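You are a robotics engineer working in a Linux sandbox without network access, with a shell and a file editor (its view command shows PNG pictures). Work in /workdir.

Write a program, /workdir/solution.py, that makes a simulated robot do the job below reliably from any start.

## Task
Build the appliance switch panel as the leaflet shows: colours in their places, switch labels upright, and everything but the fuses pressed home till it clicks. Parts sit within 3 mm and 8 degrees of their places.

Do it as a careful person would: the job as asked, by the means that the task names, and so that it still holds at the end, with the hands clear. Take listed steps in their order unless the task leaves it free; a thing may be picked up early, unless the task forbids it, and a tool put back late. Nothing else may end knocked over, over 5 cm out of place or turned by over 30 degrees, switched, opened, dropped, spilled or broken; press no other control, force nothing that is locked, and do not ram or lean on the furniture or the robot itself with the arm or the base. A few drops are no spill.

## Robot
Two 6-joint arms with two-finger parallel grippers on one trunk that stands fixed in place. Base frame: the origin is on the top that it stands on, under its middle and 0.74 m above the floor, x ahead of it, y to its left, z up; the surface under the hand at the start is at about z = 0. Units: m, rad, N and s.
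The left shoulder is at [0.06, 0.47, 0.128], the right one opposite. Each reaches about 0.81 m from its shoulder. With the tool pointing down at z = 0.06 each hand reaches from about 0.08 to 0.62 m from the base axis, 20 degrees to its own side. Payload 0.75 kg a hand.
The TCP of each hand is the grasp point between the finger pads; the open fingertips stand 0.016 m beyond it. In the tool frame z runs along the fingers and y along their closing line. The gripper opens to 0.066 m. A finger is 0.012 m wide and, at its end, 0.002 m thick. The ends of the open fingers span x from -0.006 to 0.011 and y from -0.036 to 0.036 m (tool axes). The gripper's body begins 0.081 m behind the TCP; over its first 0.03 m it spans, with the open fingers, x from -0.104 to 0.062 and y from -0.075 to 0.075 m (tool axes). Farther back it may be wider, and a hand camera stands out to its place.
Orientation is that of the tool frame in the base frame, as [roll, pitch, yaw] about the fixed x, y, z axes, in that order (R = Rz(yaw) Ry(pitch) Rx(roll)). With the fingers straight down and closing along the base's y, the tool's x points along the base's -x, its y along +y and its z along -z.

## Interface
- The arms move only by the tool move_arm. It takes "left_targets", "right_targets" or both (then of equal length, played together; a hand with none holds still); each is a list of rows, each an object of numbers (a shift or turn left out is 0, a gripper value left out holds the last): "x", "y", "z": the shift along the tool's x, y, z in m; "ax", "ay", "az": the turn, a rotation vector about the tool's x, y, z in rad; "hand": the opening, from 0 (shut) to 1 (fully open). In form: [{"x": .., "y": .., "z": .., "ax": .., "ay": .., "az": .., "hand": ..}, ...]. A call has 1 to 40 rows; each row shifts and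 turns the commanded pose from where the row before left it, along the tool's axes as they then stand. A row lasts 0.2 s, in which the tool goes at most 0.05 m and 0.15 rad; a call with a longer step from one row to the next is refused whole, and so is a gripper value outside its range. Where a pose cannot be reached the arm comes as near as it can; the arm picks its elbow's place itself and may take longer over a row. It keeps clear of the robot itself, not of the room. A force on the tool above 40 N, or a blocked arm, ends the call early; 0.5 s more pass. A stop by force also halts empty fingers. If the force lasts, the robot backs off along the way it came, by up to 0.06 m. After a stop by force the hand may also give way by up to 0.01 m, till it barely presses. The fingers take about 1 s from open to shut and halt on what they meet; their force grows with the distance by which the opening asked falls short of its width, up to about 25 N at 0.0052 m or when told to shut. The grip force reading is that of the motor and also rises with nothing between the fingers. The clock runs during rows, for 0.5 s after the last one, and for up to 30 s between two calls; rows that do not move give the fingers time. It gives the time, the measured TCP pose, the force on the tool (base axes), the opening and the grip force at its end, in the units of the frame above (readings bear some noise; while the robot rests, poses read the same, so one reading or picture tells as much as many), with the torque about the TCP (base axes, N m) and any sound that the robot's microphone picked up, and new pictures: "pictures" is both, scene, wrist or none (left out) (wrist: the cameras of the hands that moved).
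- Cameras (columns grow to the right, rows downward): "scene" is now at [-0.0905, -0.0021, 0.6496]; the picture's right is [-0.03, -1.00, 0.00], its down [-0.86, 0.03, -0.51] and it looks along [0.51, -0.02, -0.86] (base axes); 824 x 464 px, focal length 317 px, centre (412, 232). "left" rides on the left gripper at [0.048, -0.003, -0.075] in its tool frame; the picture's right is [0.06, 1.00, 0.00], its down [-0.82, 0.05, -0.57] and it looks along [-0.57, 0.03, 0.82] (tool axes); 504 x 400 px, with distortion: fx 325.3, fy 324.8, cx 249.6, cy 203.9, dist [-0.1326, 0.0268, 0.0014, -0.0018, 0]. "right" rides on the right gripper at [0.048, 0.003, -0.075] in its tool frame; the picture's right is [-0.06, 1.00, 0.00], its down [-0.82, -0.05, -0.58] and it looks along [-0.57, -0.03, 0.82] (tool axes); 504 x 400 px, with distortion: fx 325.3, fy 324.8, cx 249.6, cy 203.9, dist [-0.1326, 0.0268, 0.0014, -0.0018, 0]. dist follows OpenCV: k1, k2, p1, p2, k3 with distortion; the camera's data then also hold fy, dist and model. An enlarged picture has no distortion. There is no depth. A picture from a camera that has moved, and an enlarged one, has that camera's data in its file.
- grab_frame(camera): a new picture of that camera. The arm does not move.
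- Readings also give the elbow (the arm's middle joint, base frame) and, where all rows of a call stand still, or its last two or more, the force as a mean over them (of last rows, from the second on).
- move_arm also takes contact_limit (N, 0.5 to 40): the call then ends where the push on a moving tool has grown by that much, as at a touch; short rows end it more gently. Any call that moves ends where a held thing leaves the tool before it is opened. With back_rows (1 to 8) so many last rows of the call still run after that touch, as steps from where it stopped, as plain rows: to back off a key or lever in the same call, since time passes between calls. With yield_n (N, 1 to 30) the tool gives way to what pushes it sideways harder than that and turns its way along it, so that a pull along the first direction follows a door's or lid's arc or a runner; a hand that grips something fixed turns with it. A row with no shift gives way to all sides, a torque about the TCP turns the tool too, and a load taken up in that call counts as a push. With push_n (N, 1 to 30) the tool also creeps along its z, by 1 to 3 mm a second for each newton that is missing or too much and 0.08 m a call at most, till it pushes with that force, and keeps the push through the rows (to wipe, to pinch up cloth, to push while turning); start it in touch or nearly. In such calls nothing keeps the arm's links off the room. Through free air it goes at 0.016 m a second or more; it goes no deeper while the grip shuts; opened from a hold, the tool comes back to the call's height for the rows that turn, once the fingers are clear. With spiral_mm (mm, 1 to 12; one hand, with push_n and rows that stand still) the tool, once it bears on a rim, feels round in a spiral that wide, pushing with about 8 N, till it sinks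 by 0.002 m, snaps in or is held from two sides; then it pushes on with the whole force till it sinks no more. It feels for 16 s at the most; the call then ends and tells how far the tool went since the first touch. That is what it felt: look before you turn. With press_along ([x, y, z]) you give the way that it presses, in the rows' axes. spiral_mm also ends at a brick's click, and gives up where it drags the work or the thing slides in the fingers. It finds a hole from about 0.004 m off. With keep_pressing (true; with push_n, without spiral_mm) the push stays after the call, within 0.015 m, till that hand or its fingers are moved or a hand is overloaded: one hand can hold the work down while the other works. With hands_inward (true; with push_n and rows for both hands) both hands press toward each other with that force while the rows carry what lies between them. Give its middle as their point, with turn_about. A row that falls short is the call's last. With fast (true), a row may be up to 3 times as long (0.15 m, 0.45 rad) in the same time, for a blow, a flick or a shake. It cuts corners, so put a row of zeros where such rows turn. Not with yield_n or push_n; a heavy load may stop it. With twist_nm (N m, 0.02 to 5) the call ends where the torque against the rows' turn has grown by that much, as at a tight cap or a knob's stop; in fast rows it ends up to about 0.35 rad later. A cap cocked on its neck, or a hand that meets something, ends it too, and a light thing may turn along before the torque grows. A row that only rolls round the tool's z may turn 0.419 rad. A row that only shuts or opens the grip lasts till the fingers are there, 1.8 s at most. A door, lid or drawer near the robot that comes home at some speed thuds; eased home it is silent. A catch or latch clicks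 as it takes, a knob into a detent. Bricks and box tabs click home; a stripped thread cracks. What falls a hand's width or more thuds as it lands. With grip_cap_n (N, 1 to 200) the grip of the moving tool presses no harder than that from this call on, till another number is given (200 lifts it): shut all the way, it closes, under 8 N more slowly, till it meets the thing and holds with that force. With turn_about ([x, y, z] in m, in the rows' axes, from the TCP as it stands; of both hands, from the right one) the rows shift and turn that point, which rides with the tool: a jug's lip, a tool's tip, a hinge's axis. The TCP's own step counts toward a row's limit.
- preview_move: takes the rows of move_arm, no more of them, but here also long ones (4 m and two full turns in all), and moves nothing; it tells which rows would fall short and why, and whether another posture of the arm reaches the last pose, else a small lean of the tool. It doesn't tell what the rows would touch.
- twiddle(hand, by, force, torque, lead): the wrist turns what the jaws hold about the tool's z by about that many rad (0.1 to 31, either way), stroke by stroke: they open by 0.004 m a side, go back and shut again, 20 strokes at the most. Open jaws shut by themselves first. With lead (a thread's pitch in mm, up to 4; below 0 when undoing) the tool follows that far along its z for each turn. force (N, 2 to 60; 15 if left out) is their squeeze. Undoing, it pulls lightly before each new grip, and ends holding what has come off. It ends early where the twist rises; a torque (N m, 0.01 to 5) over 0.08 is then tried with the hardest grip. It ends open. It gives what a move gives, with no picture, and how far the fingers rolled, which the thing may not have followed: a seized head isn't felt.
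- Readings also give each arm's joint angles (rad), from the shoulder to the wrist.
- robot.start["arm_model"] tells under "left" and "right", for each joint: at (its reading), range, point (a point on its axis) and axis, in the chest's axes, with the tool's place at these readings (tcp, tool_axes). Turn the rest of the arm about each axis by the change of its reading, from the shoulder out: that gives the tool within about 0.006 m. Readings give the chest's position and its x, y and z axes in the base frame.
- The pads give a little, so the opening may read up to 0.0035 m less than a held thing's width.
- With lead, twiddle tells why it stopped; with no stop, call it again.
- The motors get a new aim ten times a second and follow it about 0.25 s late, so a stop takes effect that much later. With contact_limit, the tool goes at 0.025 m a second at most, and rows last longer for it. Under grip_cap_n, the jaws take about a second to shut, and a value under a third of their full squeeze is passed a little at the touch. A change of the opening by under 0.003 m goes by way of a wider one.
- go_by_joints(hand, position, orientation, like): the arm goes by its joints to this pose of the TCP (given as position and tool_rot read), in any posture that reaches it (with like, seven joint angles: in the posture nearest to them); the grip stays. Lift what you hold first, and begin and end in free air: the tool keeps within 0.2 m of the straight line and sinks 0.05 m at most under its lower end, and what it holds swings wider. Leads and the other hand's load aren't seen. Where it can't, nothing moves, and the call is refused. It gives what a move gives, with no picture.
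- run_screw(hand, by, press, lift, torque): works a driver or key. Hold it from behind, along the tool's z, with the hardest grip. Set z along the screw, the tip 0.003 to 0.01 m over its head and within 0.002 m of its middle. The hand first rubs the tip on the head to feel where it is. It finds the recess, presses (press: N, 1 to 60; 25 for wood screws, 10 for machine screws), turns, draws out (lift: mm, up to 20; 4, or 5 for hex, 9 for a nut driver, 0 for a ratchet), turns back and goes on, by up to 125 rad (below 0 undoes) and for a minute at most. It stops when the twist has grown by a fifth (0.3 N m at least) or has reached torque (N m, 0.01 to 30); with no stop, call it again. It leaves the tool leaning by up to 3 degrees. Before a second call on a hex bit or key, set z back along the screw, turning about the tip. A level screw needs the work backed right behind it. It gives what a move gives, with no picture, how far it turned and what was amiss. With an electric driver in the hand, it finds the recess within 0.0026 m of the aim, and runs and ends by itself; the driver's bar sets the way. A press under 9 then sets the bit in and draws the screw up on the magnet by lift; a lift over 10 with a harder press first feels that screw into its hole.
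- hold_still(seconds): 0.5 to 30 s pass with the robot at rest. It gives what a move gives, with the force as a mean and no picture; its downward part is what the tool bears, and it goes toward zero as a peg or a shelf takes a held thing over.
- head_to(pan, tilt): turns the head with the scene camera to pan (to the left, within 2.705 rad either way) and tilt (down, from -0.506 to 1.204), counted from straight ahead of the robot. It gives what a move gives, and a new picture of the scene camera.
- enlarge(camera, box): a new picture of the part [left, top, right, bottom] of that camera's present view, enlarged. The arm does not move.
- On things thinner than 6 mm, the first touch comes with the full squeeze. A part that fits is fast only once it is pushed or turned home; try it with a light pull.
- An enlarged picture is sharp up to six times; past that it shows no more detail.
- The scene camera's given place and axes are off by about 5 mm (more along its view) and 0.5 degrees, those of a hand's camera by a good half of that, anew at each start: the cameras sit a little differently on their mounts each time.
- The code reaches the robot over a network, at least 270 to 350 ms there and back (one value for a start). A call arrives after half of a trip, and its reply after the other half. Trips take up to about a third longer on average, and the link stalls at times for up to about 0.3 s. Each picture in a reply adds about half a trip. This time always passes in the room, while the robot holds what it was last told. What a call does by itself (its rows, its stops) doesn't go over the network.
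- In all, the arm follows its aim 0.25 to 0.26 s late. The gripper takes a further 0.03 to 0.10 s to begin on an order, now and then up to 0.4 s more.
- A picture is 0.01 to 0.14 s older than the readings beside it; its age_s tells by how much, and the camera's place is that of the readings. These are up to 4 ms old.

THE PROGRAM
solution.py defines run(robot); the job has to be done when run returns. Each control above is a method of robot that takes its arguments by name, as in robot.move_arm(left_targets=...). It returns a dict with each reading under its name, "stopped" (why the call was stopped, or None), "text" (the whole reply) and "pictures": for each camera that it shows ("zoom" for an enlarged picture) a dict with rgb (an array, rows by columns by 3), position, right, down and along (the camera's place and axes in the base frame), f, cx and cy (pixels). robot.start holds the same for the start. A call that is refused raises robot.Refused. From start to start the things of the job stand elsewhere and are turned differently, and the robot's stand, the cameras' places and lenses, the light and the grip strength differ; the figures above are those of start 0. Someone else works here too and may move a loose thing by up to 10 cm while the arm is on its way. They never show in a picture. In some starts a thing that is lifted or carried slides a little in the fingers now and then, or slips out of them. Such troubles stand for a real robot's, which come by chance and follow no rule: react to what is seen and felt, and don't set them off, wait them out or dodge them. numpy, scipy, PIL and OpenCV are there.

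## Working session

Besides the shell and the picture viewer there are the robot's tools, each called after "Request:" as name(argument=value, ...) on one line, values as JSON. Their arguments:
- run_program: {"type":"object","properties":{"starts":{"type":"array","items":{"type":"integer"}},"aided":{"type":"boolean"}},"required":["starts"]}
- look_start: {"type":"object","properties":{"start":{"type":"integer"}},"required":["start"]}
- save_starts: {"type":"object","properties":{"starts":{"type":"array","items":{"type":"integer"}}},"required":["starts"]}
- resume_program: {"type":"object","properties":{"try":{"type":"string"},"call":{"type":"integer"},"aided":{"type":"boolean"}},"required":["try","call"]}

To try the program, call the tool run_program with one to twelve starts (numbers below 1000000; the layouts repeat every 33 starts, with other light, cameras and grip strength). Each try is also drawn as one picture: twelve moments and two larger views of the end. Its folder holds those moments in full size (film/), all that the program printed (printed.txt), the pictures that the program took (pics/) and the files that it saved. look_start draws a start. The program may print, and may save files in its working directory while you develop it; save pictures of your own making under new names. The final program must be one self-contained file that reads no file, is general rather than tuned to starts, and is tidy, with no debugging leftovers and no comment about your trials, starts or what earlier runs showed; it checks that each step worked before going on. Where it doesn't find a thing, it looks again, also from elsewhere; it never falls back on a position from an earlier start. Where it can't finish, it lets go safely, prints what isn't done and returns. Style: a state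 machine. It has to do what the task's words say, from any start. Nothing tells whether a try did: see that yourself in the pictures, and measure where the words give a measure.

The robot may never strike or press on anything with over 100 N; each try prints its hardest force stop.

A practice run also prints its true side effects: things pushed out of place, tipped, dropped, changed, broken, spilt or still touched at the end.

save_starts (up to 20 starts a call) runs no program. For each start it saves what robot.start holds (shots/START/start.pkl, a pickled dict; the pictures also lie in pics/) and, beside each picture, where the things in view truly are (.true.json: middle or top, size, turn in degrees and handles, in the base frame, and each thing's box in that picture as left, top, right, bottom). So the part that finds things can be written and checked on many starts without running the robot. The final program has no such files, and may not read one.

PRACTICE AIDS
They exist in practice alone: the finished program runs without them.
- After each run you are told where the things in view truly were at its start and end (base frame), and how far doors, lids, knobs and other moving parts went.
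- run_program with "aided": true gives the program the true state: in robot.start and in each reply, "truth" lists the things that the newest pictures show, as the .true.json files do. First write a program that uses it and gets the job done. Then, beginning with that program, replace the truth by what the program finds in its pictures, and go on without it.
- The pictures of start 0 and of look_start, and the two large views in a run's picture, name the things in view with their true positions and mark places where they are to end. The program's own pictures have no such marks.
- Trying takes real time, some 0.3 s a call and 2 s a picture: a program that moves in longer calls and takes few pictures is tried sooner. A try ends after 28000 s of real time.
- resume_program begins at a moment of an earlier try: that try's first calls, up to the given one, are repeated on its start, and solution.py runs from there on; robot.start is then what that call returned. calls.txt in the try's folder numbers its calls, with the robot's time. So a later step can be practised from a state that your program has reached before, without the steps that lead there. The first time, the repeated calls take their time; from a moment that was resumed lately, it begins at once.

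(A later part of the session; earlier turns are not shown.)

```bash
cd /workdir; cat src/j_job.py
```

```text
# ---------------------------------------------------------------- the job

MOST_TRIES = 12
MOST_ENTRIES = 4
PUSHES = (15, 20, 25, 28)


def slot_miss(kind, slot, frame):
    """How far a part's worst corner lies beside its place in the slot, and how far above it its ends lie."""
    local = inverse(slot) @ frame
    ends = np.outer((-0.45, 0.45), (EY if kind.long else EX) * kind.size) * bool(kind.period)
    off = carry(local, ends) - ends
    return np.linalg.norm(off[:, :2], axis=1).max(), off[:, 2].max()


def press_frame(kind, home, rot):
    """The tool frame, turned by rot, at which the lowest corners of the fingertips meet a part that is home."""
    corner = TIP - EX * np.clip(rot[2, 0] * 30, -5, 5) * MM
    return pose(carry(home, EZ * kind.ledge[0] * MM) - rot @ corner, rot)


def gripped(tool, frame, grip):
    """A part's frame in the tool's once the fingers have shut on it and squared it up between them."""
    held, planned = inverse(tool) @ frame, inverse(grip.tool)
    miss = gap(planned, held)
    return nudged(planned, miss * (1, 0, 1, 0, 1, 0))


class Job:
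    """The state machine: each state is a method that returns the next state."""

    def __init__(self, robot):
        self.station = Station(robot)
        self.link, self.planner = self.station.link, Planner(self.station)
        self.stages, self.built, self.tries = leaflet_stages(), [], Counter()
        self.searched = 0
        self.move = self.held = self.panel = self.slot = None
        self.entries = self.presses = self.since = self.audited = 0

    def run(self):
        state = self.calibrate
        while state:
            state = state()

    def pending(self):
        return [step for stage in self.stages for step in stage if step not in self.built]

    def wanted(self):
        return Counter((step.kind, step.colour) for step in self.pending())

    def missing(self):
        return self.wanted() - Counter((part.kind, part.colour) for part in self.station.parts)

    def home(self):
        return self.panel @ self.slot

    # finding out what to do

    def calibrate(self):
        station = self.station
        for arm in station.arms:
            station.park(arm)
        if not any(station.find_housing(tilt) for tilt in (1.05, 0.95, 1.15)):
            print("The housing is nowhere to be seen.")
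            return self.finish
        station.find_fixtures()
        for arm in station.arms:
            if not (station.calibrate(arm) or station.calibrate(arm)):
                print("The %s hand's camera shows too little to work by." % arm.side)
                return self.finish
        station.find_fixtures()
        return self.survey

    def survey(self):
        if not self.pending():
            return self.finish
        self.station.survey(self.wanted())
        return self.search if self.missing() and not self.searched else self.plan

    def search(self):
        """Looks with the hands' cameras where the scene camera can't see, and failing that everywhere."""
        station = self.station
        x, y, _ = station.housing()[:3, 3]
        spots = [(x + 0.11, y + 0.05), (x + 0.11, y - 0.05)]
        if self.searched:
            spots += list(product(np.arange(0.08, 0.7, 0.14), np.arange(-0.6, 0.55, 0.16)))
        self.searched += 1
        for spot in np.column_stack([spots, np.zeros(len(spots))]):
            way = self.planner.lookout(spot) if self.missing() else None
            if way:
                view = station.travel(*way, hand=OPEN, still=1, picture=True)
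                station.hand_survey(way[0], view, spot, self.wanted())
        return self.plan

    def plan(self):
        stage = next(steps for steps in ([step for step in stage if step not in self.built] for stage in self.stages) if steps)
        for step in sorted((step for step in stage if self.tries[step] < MOST_TRIES), key=lambda step: self.tries[step]):
            parts = [part for part in self.station.parts if part.kind is step.kind and part.colour in (step.colour, None)]
            moves = [move for move in (self.planner.plan(part, step) for part in parts) if move]
            if moves:
                self.tries[step] += 1
                self.move = min(moves, key=lambda move: move.cost + 5 * (move.part.colour is None))
                return self.approach
        return self.search if self.searched < 3 else self.finish

    # taking a part

    def approach(self):
        """Hovers over the part, twice, and sees where it really stands."""
        station, move = self.station, self.move
        arm, part = move.arm, move.part
        top = carry(move.frame, part.kind.corners)[:, 2].max()
        over = top - carry(move.frame @ move.grip.tool, TIP)[2]
        if not arm.can_follow(station.route(arm, move.frame @ move.grip.tool)):
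            self.planner.refuse(arm, move.frame @ move.grip.tool)
            return self.plan
        for rise, reach in ((over + 30 * MM, 18 * MM), (over + 7 * MM, 4 * MM)):
            tool = move.frame @ move.grip.tool
            goal, options = raised(arm, tool, tool[2, 3] + rise), dict(hand=move.opening, still=1, picture=True)
            view = station.travel(arm, goal, **options) if reach > 5 * MM else arm.go(goal, 0.015, **options)
            others = [(other.kind.shape, other.frame) for other in station.parts if other is not part]
            seen = station.finder(view, [arm.jaws(), *others]).fit(
                part.kind, part.colour, [move.frame], reach, 3 * MM, 0.7 * DEG)
            if seen.score < GOOD - 0.1 or arm.short:
                self.planner.refuse(arm, tool, 2.0)
                if reach > 5 * MM:
                    station.parts.remove(part)
                return self.withdraw
            moved, move.frame = norm(seen.middle() - carry(move.frame, part.kind.centre)), seen.frame
            if moved > 8 * MM or seen.colour not in (part.colour, None):
                part.frame, part.colour = seen.frame, seen.colour
                return self.plan
        return self.grasp

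    def grasp(self):
        move = self.move
        arm, tool = move.arm, move.frame @ move.grip.tool
        arm.go(shifted(tool, EZ * 0.5 * MM), 0.008, free=False)
        for count in range(5):
            miss = carry(tool, TIP) - arm.tip()
            worst = max(norm(miss[:2]), abs(miss[2]))
            if worst < (1.4 + 0.4 * count) * MM or worst > 7 * MM or arm.short or count == 4:
                break
            arm.creep(arm.tip(), miss * (1, 1, abs(miss[2]) > 1.4 * MM), free=False)
        if worst > 3.2 * MM or arm.short:
            self.planner.refuse(arm, tool, 3.0)
            return self.withdraw
        held = gripped(arm.tool(), move.frame, move.grip)
        arm.send([], hand=0, still=1)
        if not -3.5 * MM < arm.opening() - move.grip.width < 2 * MM:
            self.planner.refuse(arm, tool, 1.0)
            return self.withdraw
        self.held, self.entries = held, 0
        view = arm.go(raised(arm, arm.tool(), tool[2, 3] + 25 * MM), 0.01, still=1, picture=True)
        if not self.see_held(view, fresh=True):
            return self.withdraw
        return self.bring if move.step else self.set_down

    def see_held(self, view, fresh=False):
        """Tells whether the part is still in the fingers; its pose there changes only where the view clearly asks for it."""
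        arm, shape = self.move.arm, self.move.part.kind.shape
        if arm.opening() < 4 * MM:
            return False
        tool = arm.tool()
        guess, axes = tool @ self.held, tool[:3, :3]
        blockers = [(*arm.jaws(), 0.8 * MM), (self.station.panel, self.station.housing(), -0.5 * MM)]
        firm = (np.array([0.8, 0.8, 0.8]) * MM, np.array([0.7, 1.0, 1.0]) * DEG) if fresh else (0.2 * MM, 0.2 * DEG)
        best = refine([view], shape, guess, belief(*firm, axes), None, blockers, (5, 3, 2, 1.5) if fresh else (2, 1.5))
        if fresh and best.share > 0.5:
            self.held = inverse(tool) @ best.frame
        pivots = [tool @ pose(TIP * 0.8, turn(EY * angle * DEG)) @ pose(-TIP * 0.8) @ self.held for angle in range(-30, 31, 5)]
        for enough, play, swing, reach, starts, depths in ((0.9, 2, 3, 10, None, (0,)),
                                                           (0.7, 8, 20, 40, pivots, (-4 * MM, 0, 4 * MM, 8 * MM))):
            if best.share < enough:
                trust = belief(np.array([play, 1, play]) * MM, np.array([1, swing, 1.5]) * DEG, axes)
                fit = search([view], shape, guess, trust, reach, blockers, depths=depths, starts=starts, keep=len(depths))
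                if fit.share > max(best.share + 0.1, 0.55):
                    best, self.held = fit, inverse(tool) @ fit.frame
        return True

    def withdraw(self):
        """Opens the hand where it is and takes it straight up."""
        arm = self.move.arm
        if arm.opening() < self.move.grip.width + 5 * MM:
            arm.send([], hand=min(self.move.grip.width + 8 * MM, OPEN), still=1)
        arm.go(raised(arm, arm.tool(), arm.tool()[2, 3] + 40 * MM), 0.012, free=False)
        self.searched = 0
        return self.survey

    def put_aside(self):
        """Gives up this grip: finds a spot on the bench from which to take the part anew."""
        move = self.move
        self.planner.refuse(move.arm, move.goal @ move.grip.tool, 2.0)
        move.goal, move.step = self.planner.aside(move, self.held), None
        if move.goal is None:
            move.goal = move.frame
        return self.set_down

    def set_down(self):
        """Stands the part on the bench, for another grip or the other hand."""
        station, move = self.station, self.move
        arm, kind = move.arm, move.part.kind
        for count, rise in enumerate((25 * MM, 10 * MM)):
            tool = shifted(move.goal, EZ * rise) @ inverse(self.held)
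            if not self.can_take(tool):
                tool = pose(shifted(move.goal, EZ * rise)[:3, 3] - (move.goal @ move.grip.tool)[:3, :3] @ self.held[:3, 3],
                            (move.goal @ move.grip.tool)[:3, :3])
            options = dict(still=1, picture=True)
            view = arm.go(tool, 0.008, **options) if count else station.travel(arm, tool, 0.03, **options)
            if not self.see_held(view):
                return self.withdraw
        for _ in range(8):
            points = carry(arm.tool() @ self.held, kind.corners)
            height = points[:, 2].min() - carry(move.goal, kind.corners)[:, 2].min()
            before = arm.tip()[2]
            arm.creep(arm.tip(), -EZ * np.clip(height + 2.5 * MM, 2.5 * MM, 6 * MM), free=False)
            if arm.short or height < 2 * MM and before - arm.tip()[2] < 0.7 * MM:
                break
        move.part.frame = shifted(move.goal, ((arm.tool() @ self.held)[:3, 3] - move.goal[:3, 3]) * (1, 1, 0))
        return self.withdraw

    def can_take(self, tool):
        """Whether the arm can hold the part at this tool frame without touching anything."""
        arm = self.move.arm
        fingers, body = hand_room(tool, arm.opening(), self.station.obstacles(self.move.part))
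        return joints_for(arm, tool) is not None and fingers[0] > 0 and body[0] > 4 * MM

    # putting it in

    def see_slot(self, view, frame):
        """Sees the panel past the part, which is at this frame."""
        panel = self.station.see_panel(self.move.arm, view, [(self.move.part.kind.shape, frame)])
        self.panel = self.station.housing() if panel is None else panel

    def measure(self, view):
        """Sees the held part and the panel; tells whether the part is still in the fingers."""
        if not self.see_held(view):
            return False
        self.see_slot(view, self.move.arm.tool() @ self.held)
        return True

    def over_slot(self, rise):
        """The tool frame that holds the part this far above home."""
        return shifted(self.home(), EZ * rise) @ inverse(self.held)

    def offset(self):
        """The step from home to where the readings put the held part."""
        return gap(self.home(), self.move.arm.tool() @ self.held)

    def bring(self):
        station, move = self.station, self.move
        self.panel = station.housing()
        self.slot = inverse(self.panel) @ shifted(move.goal, -EZ * OVER_HOME)
        if not self.can_take(self.over_slot(move.part.kind.loose)):
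            return self.put_aside
        view = station.travel(move.arm, self.over_slot(move.part.kind.entry + 22 * MM), 0.03, still=1, picture=True)
        return self.align if self.measure(view) else self.withdraw

    def align(self):
        """Holds the part square over its slot, till a look shows that it has stayed put in the fingers."""
        arm, kind = self.move.arm, self.move.part.kind
        arm.rebase()
        for rise in (10, 8, 7):
            if not self.can_take(self.over_slot(kind.loose)):
                break
            if not self.measure(arm.go(self.over_slot(kind.entry + rise * MM), 0.006, still=1, picture=True)):
                return self.withdraw
            off = self.offset()
            if norm(off[:2]) < 4 * MM and norm(off[3:5]) < 1.3 * DEG and not arm.short:
                self.since = len(self.link.sounds)
                return self.insert
        return self.put_aside

    def insert(self):
        """Lowers the part in short steps with a light push; where it hangs, it is rubbed round the rim."""
        arm, kind = self.move.arm, self.move.part.kind
        stalls = 0
        for _ in range(24):
            off, point = self.offset(), (arm.tool() @ self.held)[:3, 3]
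            inside = off[2] < kind.mouth - 3 * MM
            if off[2] < kind.loose or stalls > (1 if inside else 5) or arm.short or self.link.heard("snap", self.since):
                break
            drop = max(4 * MM, (2.5 + 0.5 * stalls) * arm.give(point))
            drop = min(drop, off[2] - kind.loose + (2.5 + 0.7 * stalls) * MM)
            back = -off * (not inside)
            arm.creep(point, np.r_[back[:2], -drop], back[5] * (kind.period > 0), (0.5 + 0.5 * stalls) * MM * (stalls > 0),
                      free=off[2] - drop > kind.entry + 3 * MM, still=1)
            stalls = stalls + 1 if off[2] - self.offset()[2] < 1.2 * MM else 0
        if not self.measure(arm.send([], still=1, picture=True)):
            return self.inspect
        beside, above = slot_miss(kind, self.home(), arm.tool() @ self.held)
        if beside < 3 * MM and above < kind.mouth - 1.5 * MM or self.link.heard("snap", self.since):
            return self.release
        self.entries += 1
        arm.creep(arm.tip(), EZ * (kind.entry + 14 * MM - self.offset()[2]), free=False)
        return self.align if self.entries < MOST_ENTRIES else self.put_aside

    def release(self):
        """Lets go of the part in its fit, and brings the fingertips over its ledge."""
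        arm, kind = self.move.arm, self.move.part.kind
        opening, self.presses = kind.ledge[1] * MM, 0
        if opening > self.move.grip.width:
            arm.send([], hand=opening, still=1)
            return self.press
        arm.send([], hand=self.move.grip.width + 6 * MM, still=1)
        if kind is FUSE:
            return self.inspect
        tool, ledge = arm.tool(), press_frame(kind, self.home(), arm.tool()[:3, :3])
        arm.go(shifted(tool, EZ * (ledge[2, 3] + 13 * MM - tool[2, 3])), 0.006, free=False)
        arm.go(shifted(ledge, EZ * 11 * MM), 0.01, hand=opening, still=4)
        return self.press

    def push_home(self, arm, kind, home, most):
        """With the fingertips over the ledge: bears down, ever harder, till it clicks or the push is most newtons."""
        ledge, since = press_frame(kind, home, arm.tool()[:3, :3]), len(self.link.sounds)
        level = carry(ledge, TIP)[2]
        arm.go(shifted(ledge, EZ * 1.5 * MM), 0.003, free=False, still=1)
        for rub in (0, 1 * MM, 1.5 * MM, 2 * MM, 2.5 * MM):
            if arm.tip()[2] < level + 3.2 * MM or self.link.clicked(since) or arm.short:
                break
            arm.creep(arm.tip(), -EZ * max(4 * MM, 4 * arm.give(arm.tip())), 0.0, rub, free=False, still=1)
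        rest, push = arm.aim, 0.0
        for _ in range(12):
            height = arm.tip()[2]
            if self.link.clicked(since) or arm.short or push > most or height < level - 3 * MM:
                break
            give = arm.bear(-3 * EZ, still=1)
            push = max(push + 3 - (height - arm.tip()[2]) / give, 0)
        if not arm.short:
            arm.send([rest])
        if kind in (SWITCH, BARREL):
            arm.send([], hand=arm.opening() + 6 * MM)
        arm.creep(arm.tip(), EZ * 8 * MM, free=False)

    def press(self):
        kind = self.move.part.kind
        self.push_home(self.move.arm, kind, self.home(), 2 if kind is FUSE else PUSHES[self.presses])
        self.presses += 1
        return self.inspect

    def inspect(self):
        """Looks whether the part is home."""
        station, arm, step = self.station, self.move.arm, self.move.step
        kind, tool = step.kind, arm.tool()
        ledge = press_frame(kind, self.home(), tool[:3, :3])
        top = carry(self.home(), EZ * kind.size[2])[2]
        arm.go(raised(arm, tool, tool[2, 3] + max(top + 14 * MM - arm.tip()[2], 10 * MM)), 0.008, free=False)
        arm.rebase()
        view = arm.send([], hand=OPEN, picture=True)
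        self.see_slot(view, self.home())
        home = self.home()
        blockers = [(*arm.jaws(), 0.8 * MM), (station.panel, self.panel, -0.5 * MM)]
        fit = search([view], kind.shape, home, belief((1 * MM, 1 * MM, 4 * MM), 2 * DEG), 10, blockers)
        beside, above = slot_miss(kind, home, fit.frame)
        there = fit.share > 0.5 and beside < 2.5 * MM and above < 2.5 * MM
        if there and (kind is FUSE or self.link.clicked(self.since) or self.presses >= len(PUSHES)):
            self.built.append(step)
            station.parts.remove(self.move.part)
            station.panel.join(kind.shape, self.slot)
            return self.audit
        if self.presses < len(PUSHES) and (fit.share > 0.5 or self.link.clicked(self.since)):
            ledge = press_frame(kind, home, tool[:3, :3])
            opening = kind.ledge[1] * MM
            arm.go(shifted(ledge, EZ * (top + 12 * MM - carry(ledge, TIP)[2])), 0.01,
                   hand=opening + 5 * MM * (kind in (SWITCH, BARREL)), still=4)
            arm.go(shifted(ledge, EZ * 7 * MM), 0.006, free=False)
            arm.send([], hand=opening, still=1)
            return self.press
        return self.withdraw

    def audit(self):
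        return self.survey

    def finish(self):
        for arm in self.station.arms:
            self.station.park(arm)
        for step in self.pending():
            print("Not done: the %s." % step)
        if not self.pending():
            print("The panel is built.")


def run(robot):
    Job(robot).run()
```

```bash
cd /workdir; cat src/a_geom.py src/b_kin.py src/e_kinds.py src/g_robot.py
```

```text
import copy
import math
from collections import Counter
from dataclasses import dataclass
from itertools import product

import cv2
import numpy as np
from scipy.spatial import ConvexHull
from scipy.spatial.transform import Rotation

MM = 0.001
DEG = math.pi / 180
EX, EY, EZ = np.eye(3)


# ---------------------------------------------------------------- poses

def turn(vector):
    return cv2.Rodrigues(np.asarray(vector, float))[0]


def turn_vector(rot):
    return Rotation.from_matrix(rot).as_rotvec()


def pose(at=(0, 0, 0), rot=None):
    out = np.eye(4)
    out[:3, 3] = at
    if rot is not None:
        out[:3, :3] = rot
    return out


def flat_pose(x, y, z=0.0, yaw=0.0):
    return pose((x, y, z), turn(EZ * yaw))


def inverse(frame):
    return pose(-frame[:3, :3].T @ frame[:3, 3], frame[:3, :3].T)


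def carry(frame, points):
    return np.asarray(points) @ frame[:3, :3].T + frame[:3, 3]


def shifted(frame, by):
    return pose(frame[:3, 3] + by, frame[:3, :3])


def nudged(frame, step):
    """The frame shifted by step[:3] and turned about its origin by step[3:], in the outer axes."""
    return pose(frame[:3, 3] + step[:3], turn(step[3:]) @ frame[:3, :3])


def gap(start, end):
    """The step that nudges start onto end."""
    return np.r_[end[:3, 3] - start[:3, 3], turn_vector(end[:3, :3] @ start[:3, :3].T)]


def heading(frame):
    return math.atan2(frame[1, 0], frame[0, 0])


def lean(frame):
    return math.acos(np.clip(frame[2, 2], -1, 1))


def wrap(angle):
    return (angle + math.pi) % (2 * math.pi) - math.pi


def norm(vector):
    return float(np.linalg.norm(vector))


def unit(vectors):
    return vectors / (np.linalg.norm(vectors, axis=-1, keepdims=True) + 1e-12)


# ---------------------------------------------------------------- arm geometry

UPPER, CRANK, FORE, HAND = 0.300, 0.060, 0.300, 0.200
DOWN = np.diag([-1.0, 1.0, -1.0])


def tool_rot(yaw, tilt=0.0):
    """Fingers down with the camera looking toward yaw; tilt swings the fingertips that way."""
    return turn(EZ * yaw) @ turn(-EY * tilt) @ DOWN


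def links(shoulder, joints):
    """The tool's frame, and a point and the axis of each of the six joints."""
    frame, points, axes = pose(shoulder), [], []
    steps = ((0, 0, 0), (0, 0, 0), (CRANK, 0, UPPER), (0, 0, FORE), (0, 0, 0), (0, 0, 0))
    for step, axis, angle in zip(steps, (EZ, EY, EY, EZ, EY, EZ), joints):
        frame = frame @ pose(step, turn(axis * angle))
        points.append(frame[:3, 3])
        axes.append(frame[:3, :3] @ axis)
    return frame @ pose(EZ * HAND), np.array(points), np.array(axes)


def jacobian(shoulder, joints, point=None):
    tool, points, axes = links(shoulder, joints)
    point = tool[:3, 3] if point is None else point
    return np.vstack([np.cross(axes, point - points).T, axes.T])


def solve_joints(shoulder, tool, roll=0.0, stretch=False):
    """The elbow-up joints for a tool frame, the last one nearest to roll. Out of reach: None, or stretched to it."""
    wrist = tool[:3, 3] - HAND * tool[:3, 2] - shoulder
    upper, span = math.hypot(UPPER, CRANK), norm(wrist)
    if not stretch and not 0.02 < span < upper + FORE:
        return None
    span = min(max(span, 0.02), upper + FORE - 1e-6)
    waist = math.atan2(wrist[1], wrist[0])
    slope = math.atan2(math.hypot(*wrist[:2]), wrist[2])
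    lift = slope - math.acos((upper ** 2 + span ** 2 - FORE ** 2) / (2 * upper * span)) - math.atan2(CRANK, UPPER)
    fore = slope + math.acos((FORE ** 2 + span ** 2 - upper ** 2) / (2 * FORE * span))
    rest = (turn(EZ * waist) @ turn(EY * fore)).T @ tool[:3, :3]
    last = math.atan2(rest[2, 1], -rest[2, 0])
    return np.array([waist, lift, fore - lift, math.atan2(rest[1, 2], rest[0, 2]),
                     math.acos(np.clip(rest[2, 2], -1, 1)), roll + wrap(last - roll)])


# ---------------------------------------------------------------- the parts and the order of work

@dataclass(eq=False)
class Kind:
    """A kind of part and how it is handled. Lengths in mm; heights from the part's underside."""

    name: str
    shape: Shape
    period: float   # the turn about its axis after which it looks the same; 0 if it is round
    home: float     # the height of its underside over the deck when it is home
    way_in: tuple   # how far above home it first meets the panel, enters its fit and is let go
    hold: float     # the height at which the fingers take it
    floor: float    # the lowest that the fingertips may come beside it
    widths: tuple   # its widths there along x and y
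    ledge: tuple    # the height at which it is pressed home, and the opening for that

    def __post_init__(self):
        self.entry, self.mouth, self.loose = np.array(self.way_in) * MM
        self.corners = np.vstack(self.shape.corners)
        self.size = np.ptp(self.corners, axis=0)
        self.centre = EZ * self.size[2] / 2
        self.long = self.size[1] > 0.1

    def turns(self, step):
        """The yaws at which it looks different."""
        return np.arange(0, self.period - 1e-6, step) if self.period else np.zeros(1)

    def twins(self):
        """Turns about its axis that change nothing."""
        return [flat_pose(0, 0, 0, yaw) for yaw in np.arange(0, 2 * math.pi - 1e-6, self.period or 15 * DEG)]


YOKES = [Kind(name + " yoke", yoke_shape(name == "fuse"), 2 * math.pi, 0, (11, 11, 6), 4.5, 0, (46, None), (8, 38))
         for name in ("switch", "fuse")]
COVERS = [Kind(name + " cover", cover_shape(name == "fuse"), math.pi, 0.5, (17, 10.5, 6), 8, 3, (52, None), (13, 43))
          for name in ("switch", "fuse")]
SWITCH = Kind("switch", switch_shape(), 2 * math.pi, -14, (22, 22, 14), 32, 26.5, (32.2, 22.1), (24, 33.8))
BARREL = Kind("barrel", barrel_shape(), 0, -14, (22, 22, 15), 32, 26.5, (21, None), (24, 22.6))
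FUSE = Kind("fuse", fuse_shape(), 0, 1, (26, 26, 18), 31, 25, (10, None), (38, 3))
CAP = Kind("cap", cap_shape(), 0, 22, (19, 5, 3.3), 13, 7, (22, None), (20, 8))

CIRCUITS = ("orange", "blue", "green", "yellow")
RATINGS = ("brown", "black", "brown", "red")


@dataclass(eq=False)
class Step:
    """One part of the panel: its kind, its colour and its place on the deck in mm."""

    kind: Kind
    colour: str
    x: float
    y: float = 0.0

    def __post_init__(self):
        self.slot = pose(np.array([self.x, self.y, self.kind.home]) * MM)

    def __str__(self):
        place = "" if self.kind.long else " for place %d" % (SLOTS.index(self.y) + 1)
        return "%s %s%s" % (self.colour, self.kind.name, place)


def leaflet_stages():
    """The leaflet's stages in their order; within a stage the order is free."""
    def row(kind, colours, x):
        return [Step(kind, colour, x, y) for colour, y in zip(colours, SLOTS)]

    def pair(kinds, colour):
        return [Step(kind, colour, x) for kind, x in zip(kinds, (-ROW, ROW))]

    return [pair(YOKES, "grey"), row(SWITCH, CIRCUITS, -ROW), row(BARREL, CIRCUITS, ROW), pair(COVERS, "white"),
            row(FUSE, RATINGS, ROW), row(CAP, ["black"] * 4, ROW)]


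@dataclass(eq=False)
class Part:
    """A loose part where it was last seen."""

    kind: Kind
    colour: str
    frame: np.ndarray
    score: float = 0.0

    def middle(self):
        return carry(self.frame, self.kind.centre)
# ---------------------------------------------------------------- the robot

SIDES = ("left", "right")
OPEN = 0.066
TIP = np.array([3.7, 0.0, 16.0]) * MM
STIFFNESS = np.array([170.0, 230.0, 430.0, 90.0, 135.0, 30.0])


def rod(start, end, width):
    """A drum of this width in mm round a line, as a shape and its frame."""
    way = unit(end - start)
    rot = turn(unit(np.cross(EZ, way)) * math.acos(np.clip(way[2], -1, 1)))
    return block_shape(width, -width / 2, norm(end - start) / MM + width / 2), pose(start, rot)


FOOT, COLUMN = block_shape(226, 0, 8), block_shape(152, 0, 200)
MAST = [(block_shape(104, 0, 45), np.eye(4)), (block_shape(76, 0, 95), np.eye(4)),
        rod(np.array([-0.002, 0, 0.1]), np.array([-0.09, 0, 0.5]), 40)]


def camera_frame(picture):
    u, _, vt = np.linalg.svd(np.column_stack([picture["right"], picture["down"], picture["along"]]))
    return pose(picture["position"], u @ vt)


def weight_torques(shoulder, joints):
    """Roughly what the arm's own weight asks of each joint."""
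    tool, points, axes = links(shoulder, joints)
    torques = np.zeros(6)
    for mass, at, count in ((0.8, points[1:3].mean(0), 2), (0.6, points[2:4].mean(0), 3), (0.2, points[4], 3),
                            (0.9, points[4] + 0.08 * tool[:3, 2], 6)):
        torques[:count] += (np.cross(at - points, -9.81 * mass * EZ) * axes).sum(1)[:count]
    return torques


def tool_heading(frame):
    """The yaw of tool_rot that closes the fingers along the same line."""
    return math.atan2(-frame[0, 1], frame[1, 1])


class Link:
    """The robot's controls with the newest readings, and the sounds heard, call by call."""

    def __init__(self, robot):
        self.robot, self.reading, self.sounds = robot, robot.start, []

    def call(self, control, **arguments):
        reply = getattr(self.robot, control)(**arguments)
        if "left_position" in reply:
            self.reading = reply
        if reply.get("heard"):
            self.sounds.append(str(reply["heard"]))
        return reply

    def attempt(self, control, **arguments):
        """A call that may be refused, which gives None."""
        try:
            return self.call(control, **arguments)
        except self.robot.Refused:
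            return None

    def heard(self, sound, since):
        return any(sound in sounds for sounds in self.sounds[since:])

    def clicked(self, since):
        """Whether a catch has taken since that many sounds, with nothing coming loose afterwards."""
        catches = [sounds for sounds in self.sounds[since:] if "snap" in sounds or "pop" in sounds]
        return bool(catches) and "pop" not in catches[-1]


class Calibration:
    """A Kalman filter for what the readings leave out: joint offsets and flex, camera mounts, the housing's place."""

    ARMS = {"left": 0, "right": 18}
    HOUSING, SCENE = slice(36, 42), slice(42, 48)

    def __init__(self):
        arm = np.r_[np.full(6, 0.03), np.array([0.1, 1, 6, 6, 6, 0.1]) * MM, np.full(3, 5 * MM), np.full(3, 0.4 * DEG)]
        housing = (0.3, 0.3, 0.7 * MM, 0.02 * DEG, 0.02 * DEG, 3 * DEG)
        self.state = np.zeros(48)
        self.spread = np.diag(np.r_[arm, arm, housing, np.full(3, 6 * MM), np.full(3, 0.5 * DEG)] ** 2)
        self.state[38] = DECK * MM

    def bend(self, arm, joints, state=None):
        """How far the joints truly stand from these readings."""
        own = (self.state if state is None else state)[self.ARMS[arm.side]:]
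        return own[:6] + own[6:12] * weight_torques(arm.shoulder, joints)

    def tool(self, arm, joints, state=None):
        return links(arm.shoulder, joints + self.bend(arm, joints, state))[0]

    def mount(self, arm, state=None):
        return nudged(arm.mount, (self.state if state is None else state)[self.ARMS[arm.side]:][12:18])

    def housing(self, state=None):
        return nudged(np.eye(4), (self.state if state is None else state)[self.HOUSING])

    def scene(self, given, state=None):
        return given @ nudged(np.eye(4), (self.state if state is None else state)[self.SCENE])

    def expect(self, predict, floor):
        """The frame that predict makes of the state, its slopes by the state, and its information matrix."""
        frame = predict(self.state)
        slopes = np.column_stack([gap(frame, predict(self.state + step)) for step in np.eye(48) * 1e-5]) / 1e-5
        return frame, slopes, np.linalg.inv(slopes @ self.spread @ slopes.T + floor)

    def learn(self, frame, slopes, fit, floor):
        """Takes in a fit of the frame that was expected; returns how surprising it was."""
        noise = np.linalg.inv(fit.told + belief(0.1, 1.0)) + floor
        miss = gap(frame, fit.frame)
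        weight = np.linalg.inv(slopes @ self.spread @ slopes.T + noise)
        surprise = float(miss @ weight @ miss)
        weight = np.linalg.inv(slopes @ self.spread @ slopes.T + noise * max(1.0, surprise / 15))
        gain = self.spread @ slopes.T @ weight
        self.state = self.state + gain @ miss
        self.spread = self.spread - gain @ slopes @ self.spread
        return surprise


class Friction:
    """Learns how far each joint trails its aim: an offset, and a dead band to either side of it."""

    def __init__(self):
        self.offset = np.zeros(6)
        self.band = np.array([3.5, 17.0, 9.0, 3.5, 3.5, 4.5]) * MM
        self.spread = np.array([np.diag([4 * MM, 0.3 * band]) ** 2 for band in self.band])

    def lag(self, load, way):
        sag = np.array([0, -4 + 3.5 * load[1], 7, 0, 1.5, 0]) * MM
        return sag + self.offset - way * self.band

    def learn(self, miss, way, travel):
        for j in range(6):
            self.spread[j] += np.diag([0.7 * MM + min(0.03 * travel, 4 * MM), 0.03 * self.band[j]]) ** 2
            if way[j]:
                slopes = np.array([1.0, -way[j]])
                gain = self.spread[j] @ slopes / (slopes @ self.spread[j] @ slopes + (1.2 * MM) ** 2)
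                self.offset[j] += gain[0] * miss[j]
                self.band[j] = max(self.band[j] + gain[1] * miss[j], 1 * MM)
                self.spread[j] -= np.outer(gain, slopes @ self.spread[j])


class Arm:
    """One arm, moved by true tool frames: it allows for the calibration and for the joints' friction."""

    def __init__(self, link, calibration, side):
        self.link, self.calibration, self.side = link, calibration, side
        self.shoulder = np.array(link.reading["arm_model"][side]["point"][1]) + link.reading["chest position"]
        self.mount = inverse(self.read_frame()) @ camera_frame(link.reading["pictures"][side])
        self.friction = Friction()
        self.aim = self.read_frame()
        self.exact = self.short = False

    def read(self, name):
        return self.link.reading[self.side + "_" + name]

    def read_frame(self):
        return pose(self.read("position"), Rotation.from_euler("xyz", self.read("tool_rot")).as_matrix())

    def joints(self):
        roll = self.read("joint angles")[6] * (-1 if self.side == "left" else 1)
        return solve_joints(self.shoulder, self.read_frame(), roll, stretch=True)

    def tool(self):
        return self.calibration.tool(self, self.joints())

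    def opening(self):
        return self.read("grip_width")

    def tip(self):
        return carry(self.tool(), TIP)

    def readings_for(self, tool, roll=0.0):
        joints = solve_joints(self.shoulder, tool, roll, stretch=True)
        return joints - self.calibration.bend(self, joints - self.calibration.bend(self, joints))

    def glide(self, start, end, pace, around=False):
        """Frames that ease from start to end: straight, or round the shoulder with the wrist's roll kept in range."""
        ends = [start, end]
        offsets = [frame[:3, 3] - self.shoulder for frame in ends]
        polar = np.array([(math.atan2(y, x), math.hypot(x, y), z) for x, y, z in offsets])
        yaws = [bearing + wrap(tool_heading(frame) - bearing) for frame, bearing in zip(ends, polar[:, 0])]
        if not around:
            yaws[1] = yaws[0] + wrap(yaws[1] - yaws[0])
        rests = [turn(-EZ * yaw) @ frame[:3, :3] for frame, yaw in zip(ends, yaws)]
        swing = turn_vector(rests[1] @ rests[0].T)
        length = norm(offsets[1] - offsets[0]) * (1.3 if around else 1.0)
        count = math.ceil(1.7 * max(length / pace, (abs(yaws[1] - yaws[0]) + norm(swing)) / 0.14)) + 1
        frames = []
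        for share in np.arange(1, count + 1) / count:
            share -= 0.7 * math.sin(2 * math.pi * share) / (2 * math.pi)
            bearing, radius, height = polar[0] + share * (polar[1] - polar[0])
            offset = np.array([radius * math.cos(bearing), radius * math.sin(bearing), height]) if around else (
                offsets[0] + share * (offsets[1] - offsets[0]))
            rot = turn(EZ * (yaws[0] + share * (yaws[1] - yaws[0]))) @ turn(swing * share) @ rests[0]
            frames.append(pose(self.shoulder + offset, rot))
        return frames

    def go(self, tool, pace=0.03, **options):
        return self.follow(self.glide(self.tool(), tool, pace), **options)

    def follow(self, frames, **options):
        path = [self.joints()]
        for frame in frames:
            path.append(self.readings_for(frame, path[-1][5]))
        return self.steer(path[1:], **options)

    def steer(self, path, free=True, **options):
        """Moves through joint readings; only in free air does the miss at the end tell about friction."""
        before = anchor = self.joints()
        lag = before - self.aim_joints()
        way, aims = np.zeros(6), []
        for k, joints in enumerate(path):
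            ahead = path[min(k + 1, len(path) - 1)] - anchor
            moving = np.abs(ahead) > 1 * MM
            way, anchor = np.where(moving, np.sign(ahead), way), np.where(moving, joints, anchor)
            aim = joints - np.where(way, self.friction.lag(weight_torques(self.shoulder, joints), way), lag)
            aims.append(links(self.shoulder, aim)[0])
        view = self.send(aims, **options)
        if free and self.exact:
            self.friction.learn(self.joints() - path[-1], way, norm(path[-1] - before))
        return view

    def creep(self, point, shift, twist=0.0, rub=0.0, **options):
        """Shifts a point a little: up or down by the whole arm, sideways by the wrist, which has the least friction.

        With rub, the point goes round a spiral of that radius on its way."""
        joints = self.joints()
        slopes = jacobian(self.shoulder, joints + self.calibration.bend(self, joints), point)
        ways = np.column_stack([np.linalg.solve(slopes, np.eye(6)[2]), np.eye(6)[:, 3:]])
        step = ways @ np.linalg.solve(slopes[[0, 1, 2, 5]] @ ways, np.r_[shift, twist])
        count = math.ceil(norm(shift) / (3 * MM)) + 1
        path = [joints + step * share for share in np.arange(1, count + 1) / count]
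        for angle in np.arange(1, 25) * math.pi / 4 if rub else ():
            radius = rub * abs(math.sin(angle / 6)) ** 0.5
            circle = radius * np.array([math.cos(angle), math.sin(angle), 9 * math.sin(0.7 * angle)])
            path.append(joints + step + np.r_[0, 0, 0, np.linalg.solve(slopes[[0, 1, 5], 3:], circle)])
        return self.steer(path, **options)

    def give(self, point):
        """How far the point yields to a push from below, in m/N."""
        return float(jacobian(self.shoulder, self.joints(), point)[2] ** 2 @ (1 / STIFFNESS))

    def rebase(self):
        """After a stop the commanded pose is uncertain; going by the joints, in free air, makes it known again."""
        if not self.exact:
            aim = shifted(self.read_frame(), EZ * 5 * MM)
            reply = self.link.attempt("go_by_joints", hand=self.side, position=aim[:3, 3].tolist(),
                                      orientation=Rotation.from_matrix(aim[:3, :3]).as_euler("xyz").tolist(),
                                      like=list(self.read("joint angles")))
            if reply:
                self.exact = not reply["stopped"]
                self.aim = aim if self.exact else self.read_frame()

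    def aim_joints(self):
        return solve_joints(self.shoulder, self.aim, self.joints()[5], stretch=True)

    def bear(self, force, **options):
        """Winds up the joints so that the fingertips push with this much more force; returns their give in m/N."""
        joints = self.aim_joints()
        slopes = jacobian(self.shoulder, joints, carry(self.aim, TIP))[:3]
        self.send([links(self.shoulder, joints + slopes.T @ force / STIFFNESS)[0]], **options)
        return float((slopes.T @ unit(force)) ** 2 @ (1 / STIFFNESS))

    def rows(self, aims, shift, angle):
        """Rows that lead through these aims in steps no longer than shift and angle, and the last aim."""
        rows, now = [], self.aim
        for aim in aims:
            step = gap(now, aim)
            count = math.ceil(max(norm(step[:3]) / shift, norm(step[3:]) / angle, 1e-9))
            for _ in range(count):
                local = np.kron(np.eye(2), now[:3, :3].T) @ step / count
                rows.append(dict(zip(("x", "y", "z", "ax", "ay", "az"), map(float, local))))
                now = nudged(now, step / count)
        return rows, now

    def can_follow(self, frames):
        """Asks the robot whether it would keep clear of itself on the way through these frames."""
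        stride = math.ceil(len(frames) / 30)
        aims = [links(self.shoulder, self.readings_for(frame))[0] for frame in frames[::-stride][::-1]]
        reply = self.link.call("preview_move", **{self.side + "_targets": self.rows(aims, 1.0, 3.0)[0]})
        return "robot's body" not in reply["text"]

    def send(self, aims, hand=None, still=0, picture=False, **options):
        """Plays these aims as rows, one after the other."""
        rows, self.aim = self.rows(aims, 0.049, 0.148)
        if hand is not None:
            rows = rows or [{}]
            rows[0]["hand"] = float(np.clip(hand / OPEN, 0, 1))
        rows += [{}] * still
        while rows:
            batch, rows = rows[:40], rows[40:]
            pictures = "wrist" if picture and not rows else "none"
            reply = self.link.call("move_arm", **{self.side + "_targets": batch}, pictures=pictures, **options)
            self.short = bool(reply["stopped"]) or any("out of reach" in key for key in reply)
            if self.short:
                self.aim, self.exact = self.read_frame(), False
                break
        if picture and self.side not in reply["pictures"]:
            reply = self.link.call("grab_frame", camera=self.side)
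        return self.view(reply["pictures"][self.side]) if picture else None

    def view(self, picture):
        return View(picture, self.tool() @ self.calibration.mount(self))

    def jaws(self):
        """The fingers as something that hides edges."""
        return jaw_shape(self.opening()), self.tool()

    def foot(self):
        at = pose(self.shoulder * (1, 1, 0))
        return [(FOOT, at), (COLUMN, at)]

    def limbs(self):
        tool, points, _ = links(self.shoulder, self.joints())
        return [rod(points[1], points[2], 90), rod(points[2], points[4], 70), rod(points[4], tool[:3, 3], 150)]
```

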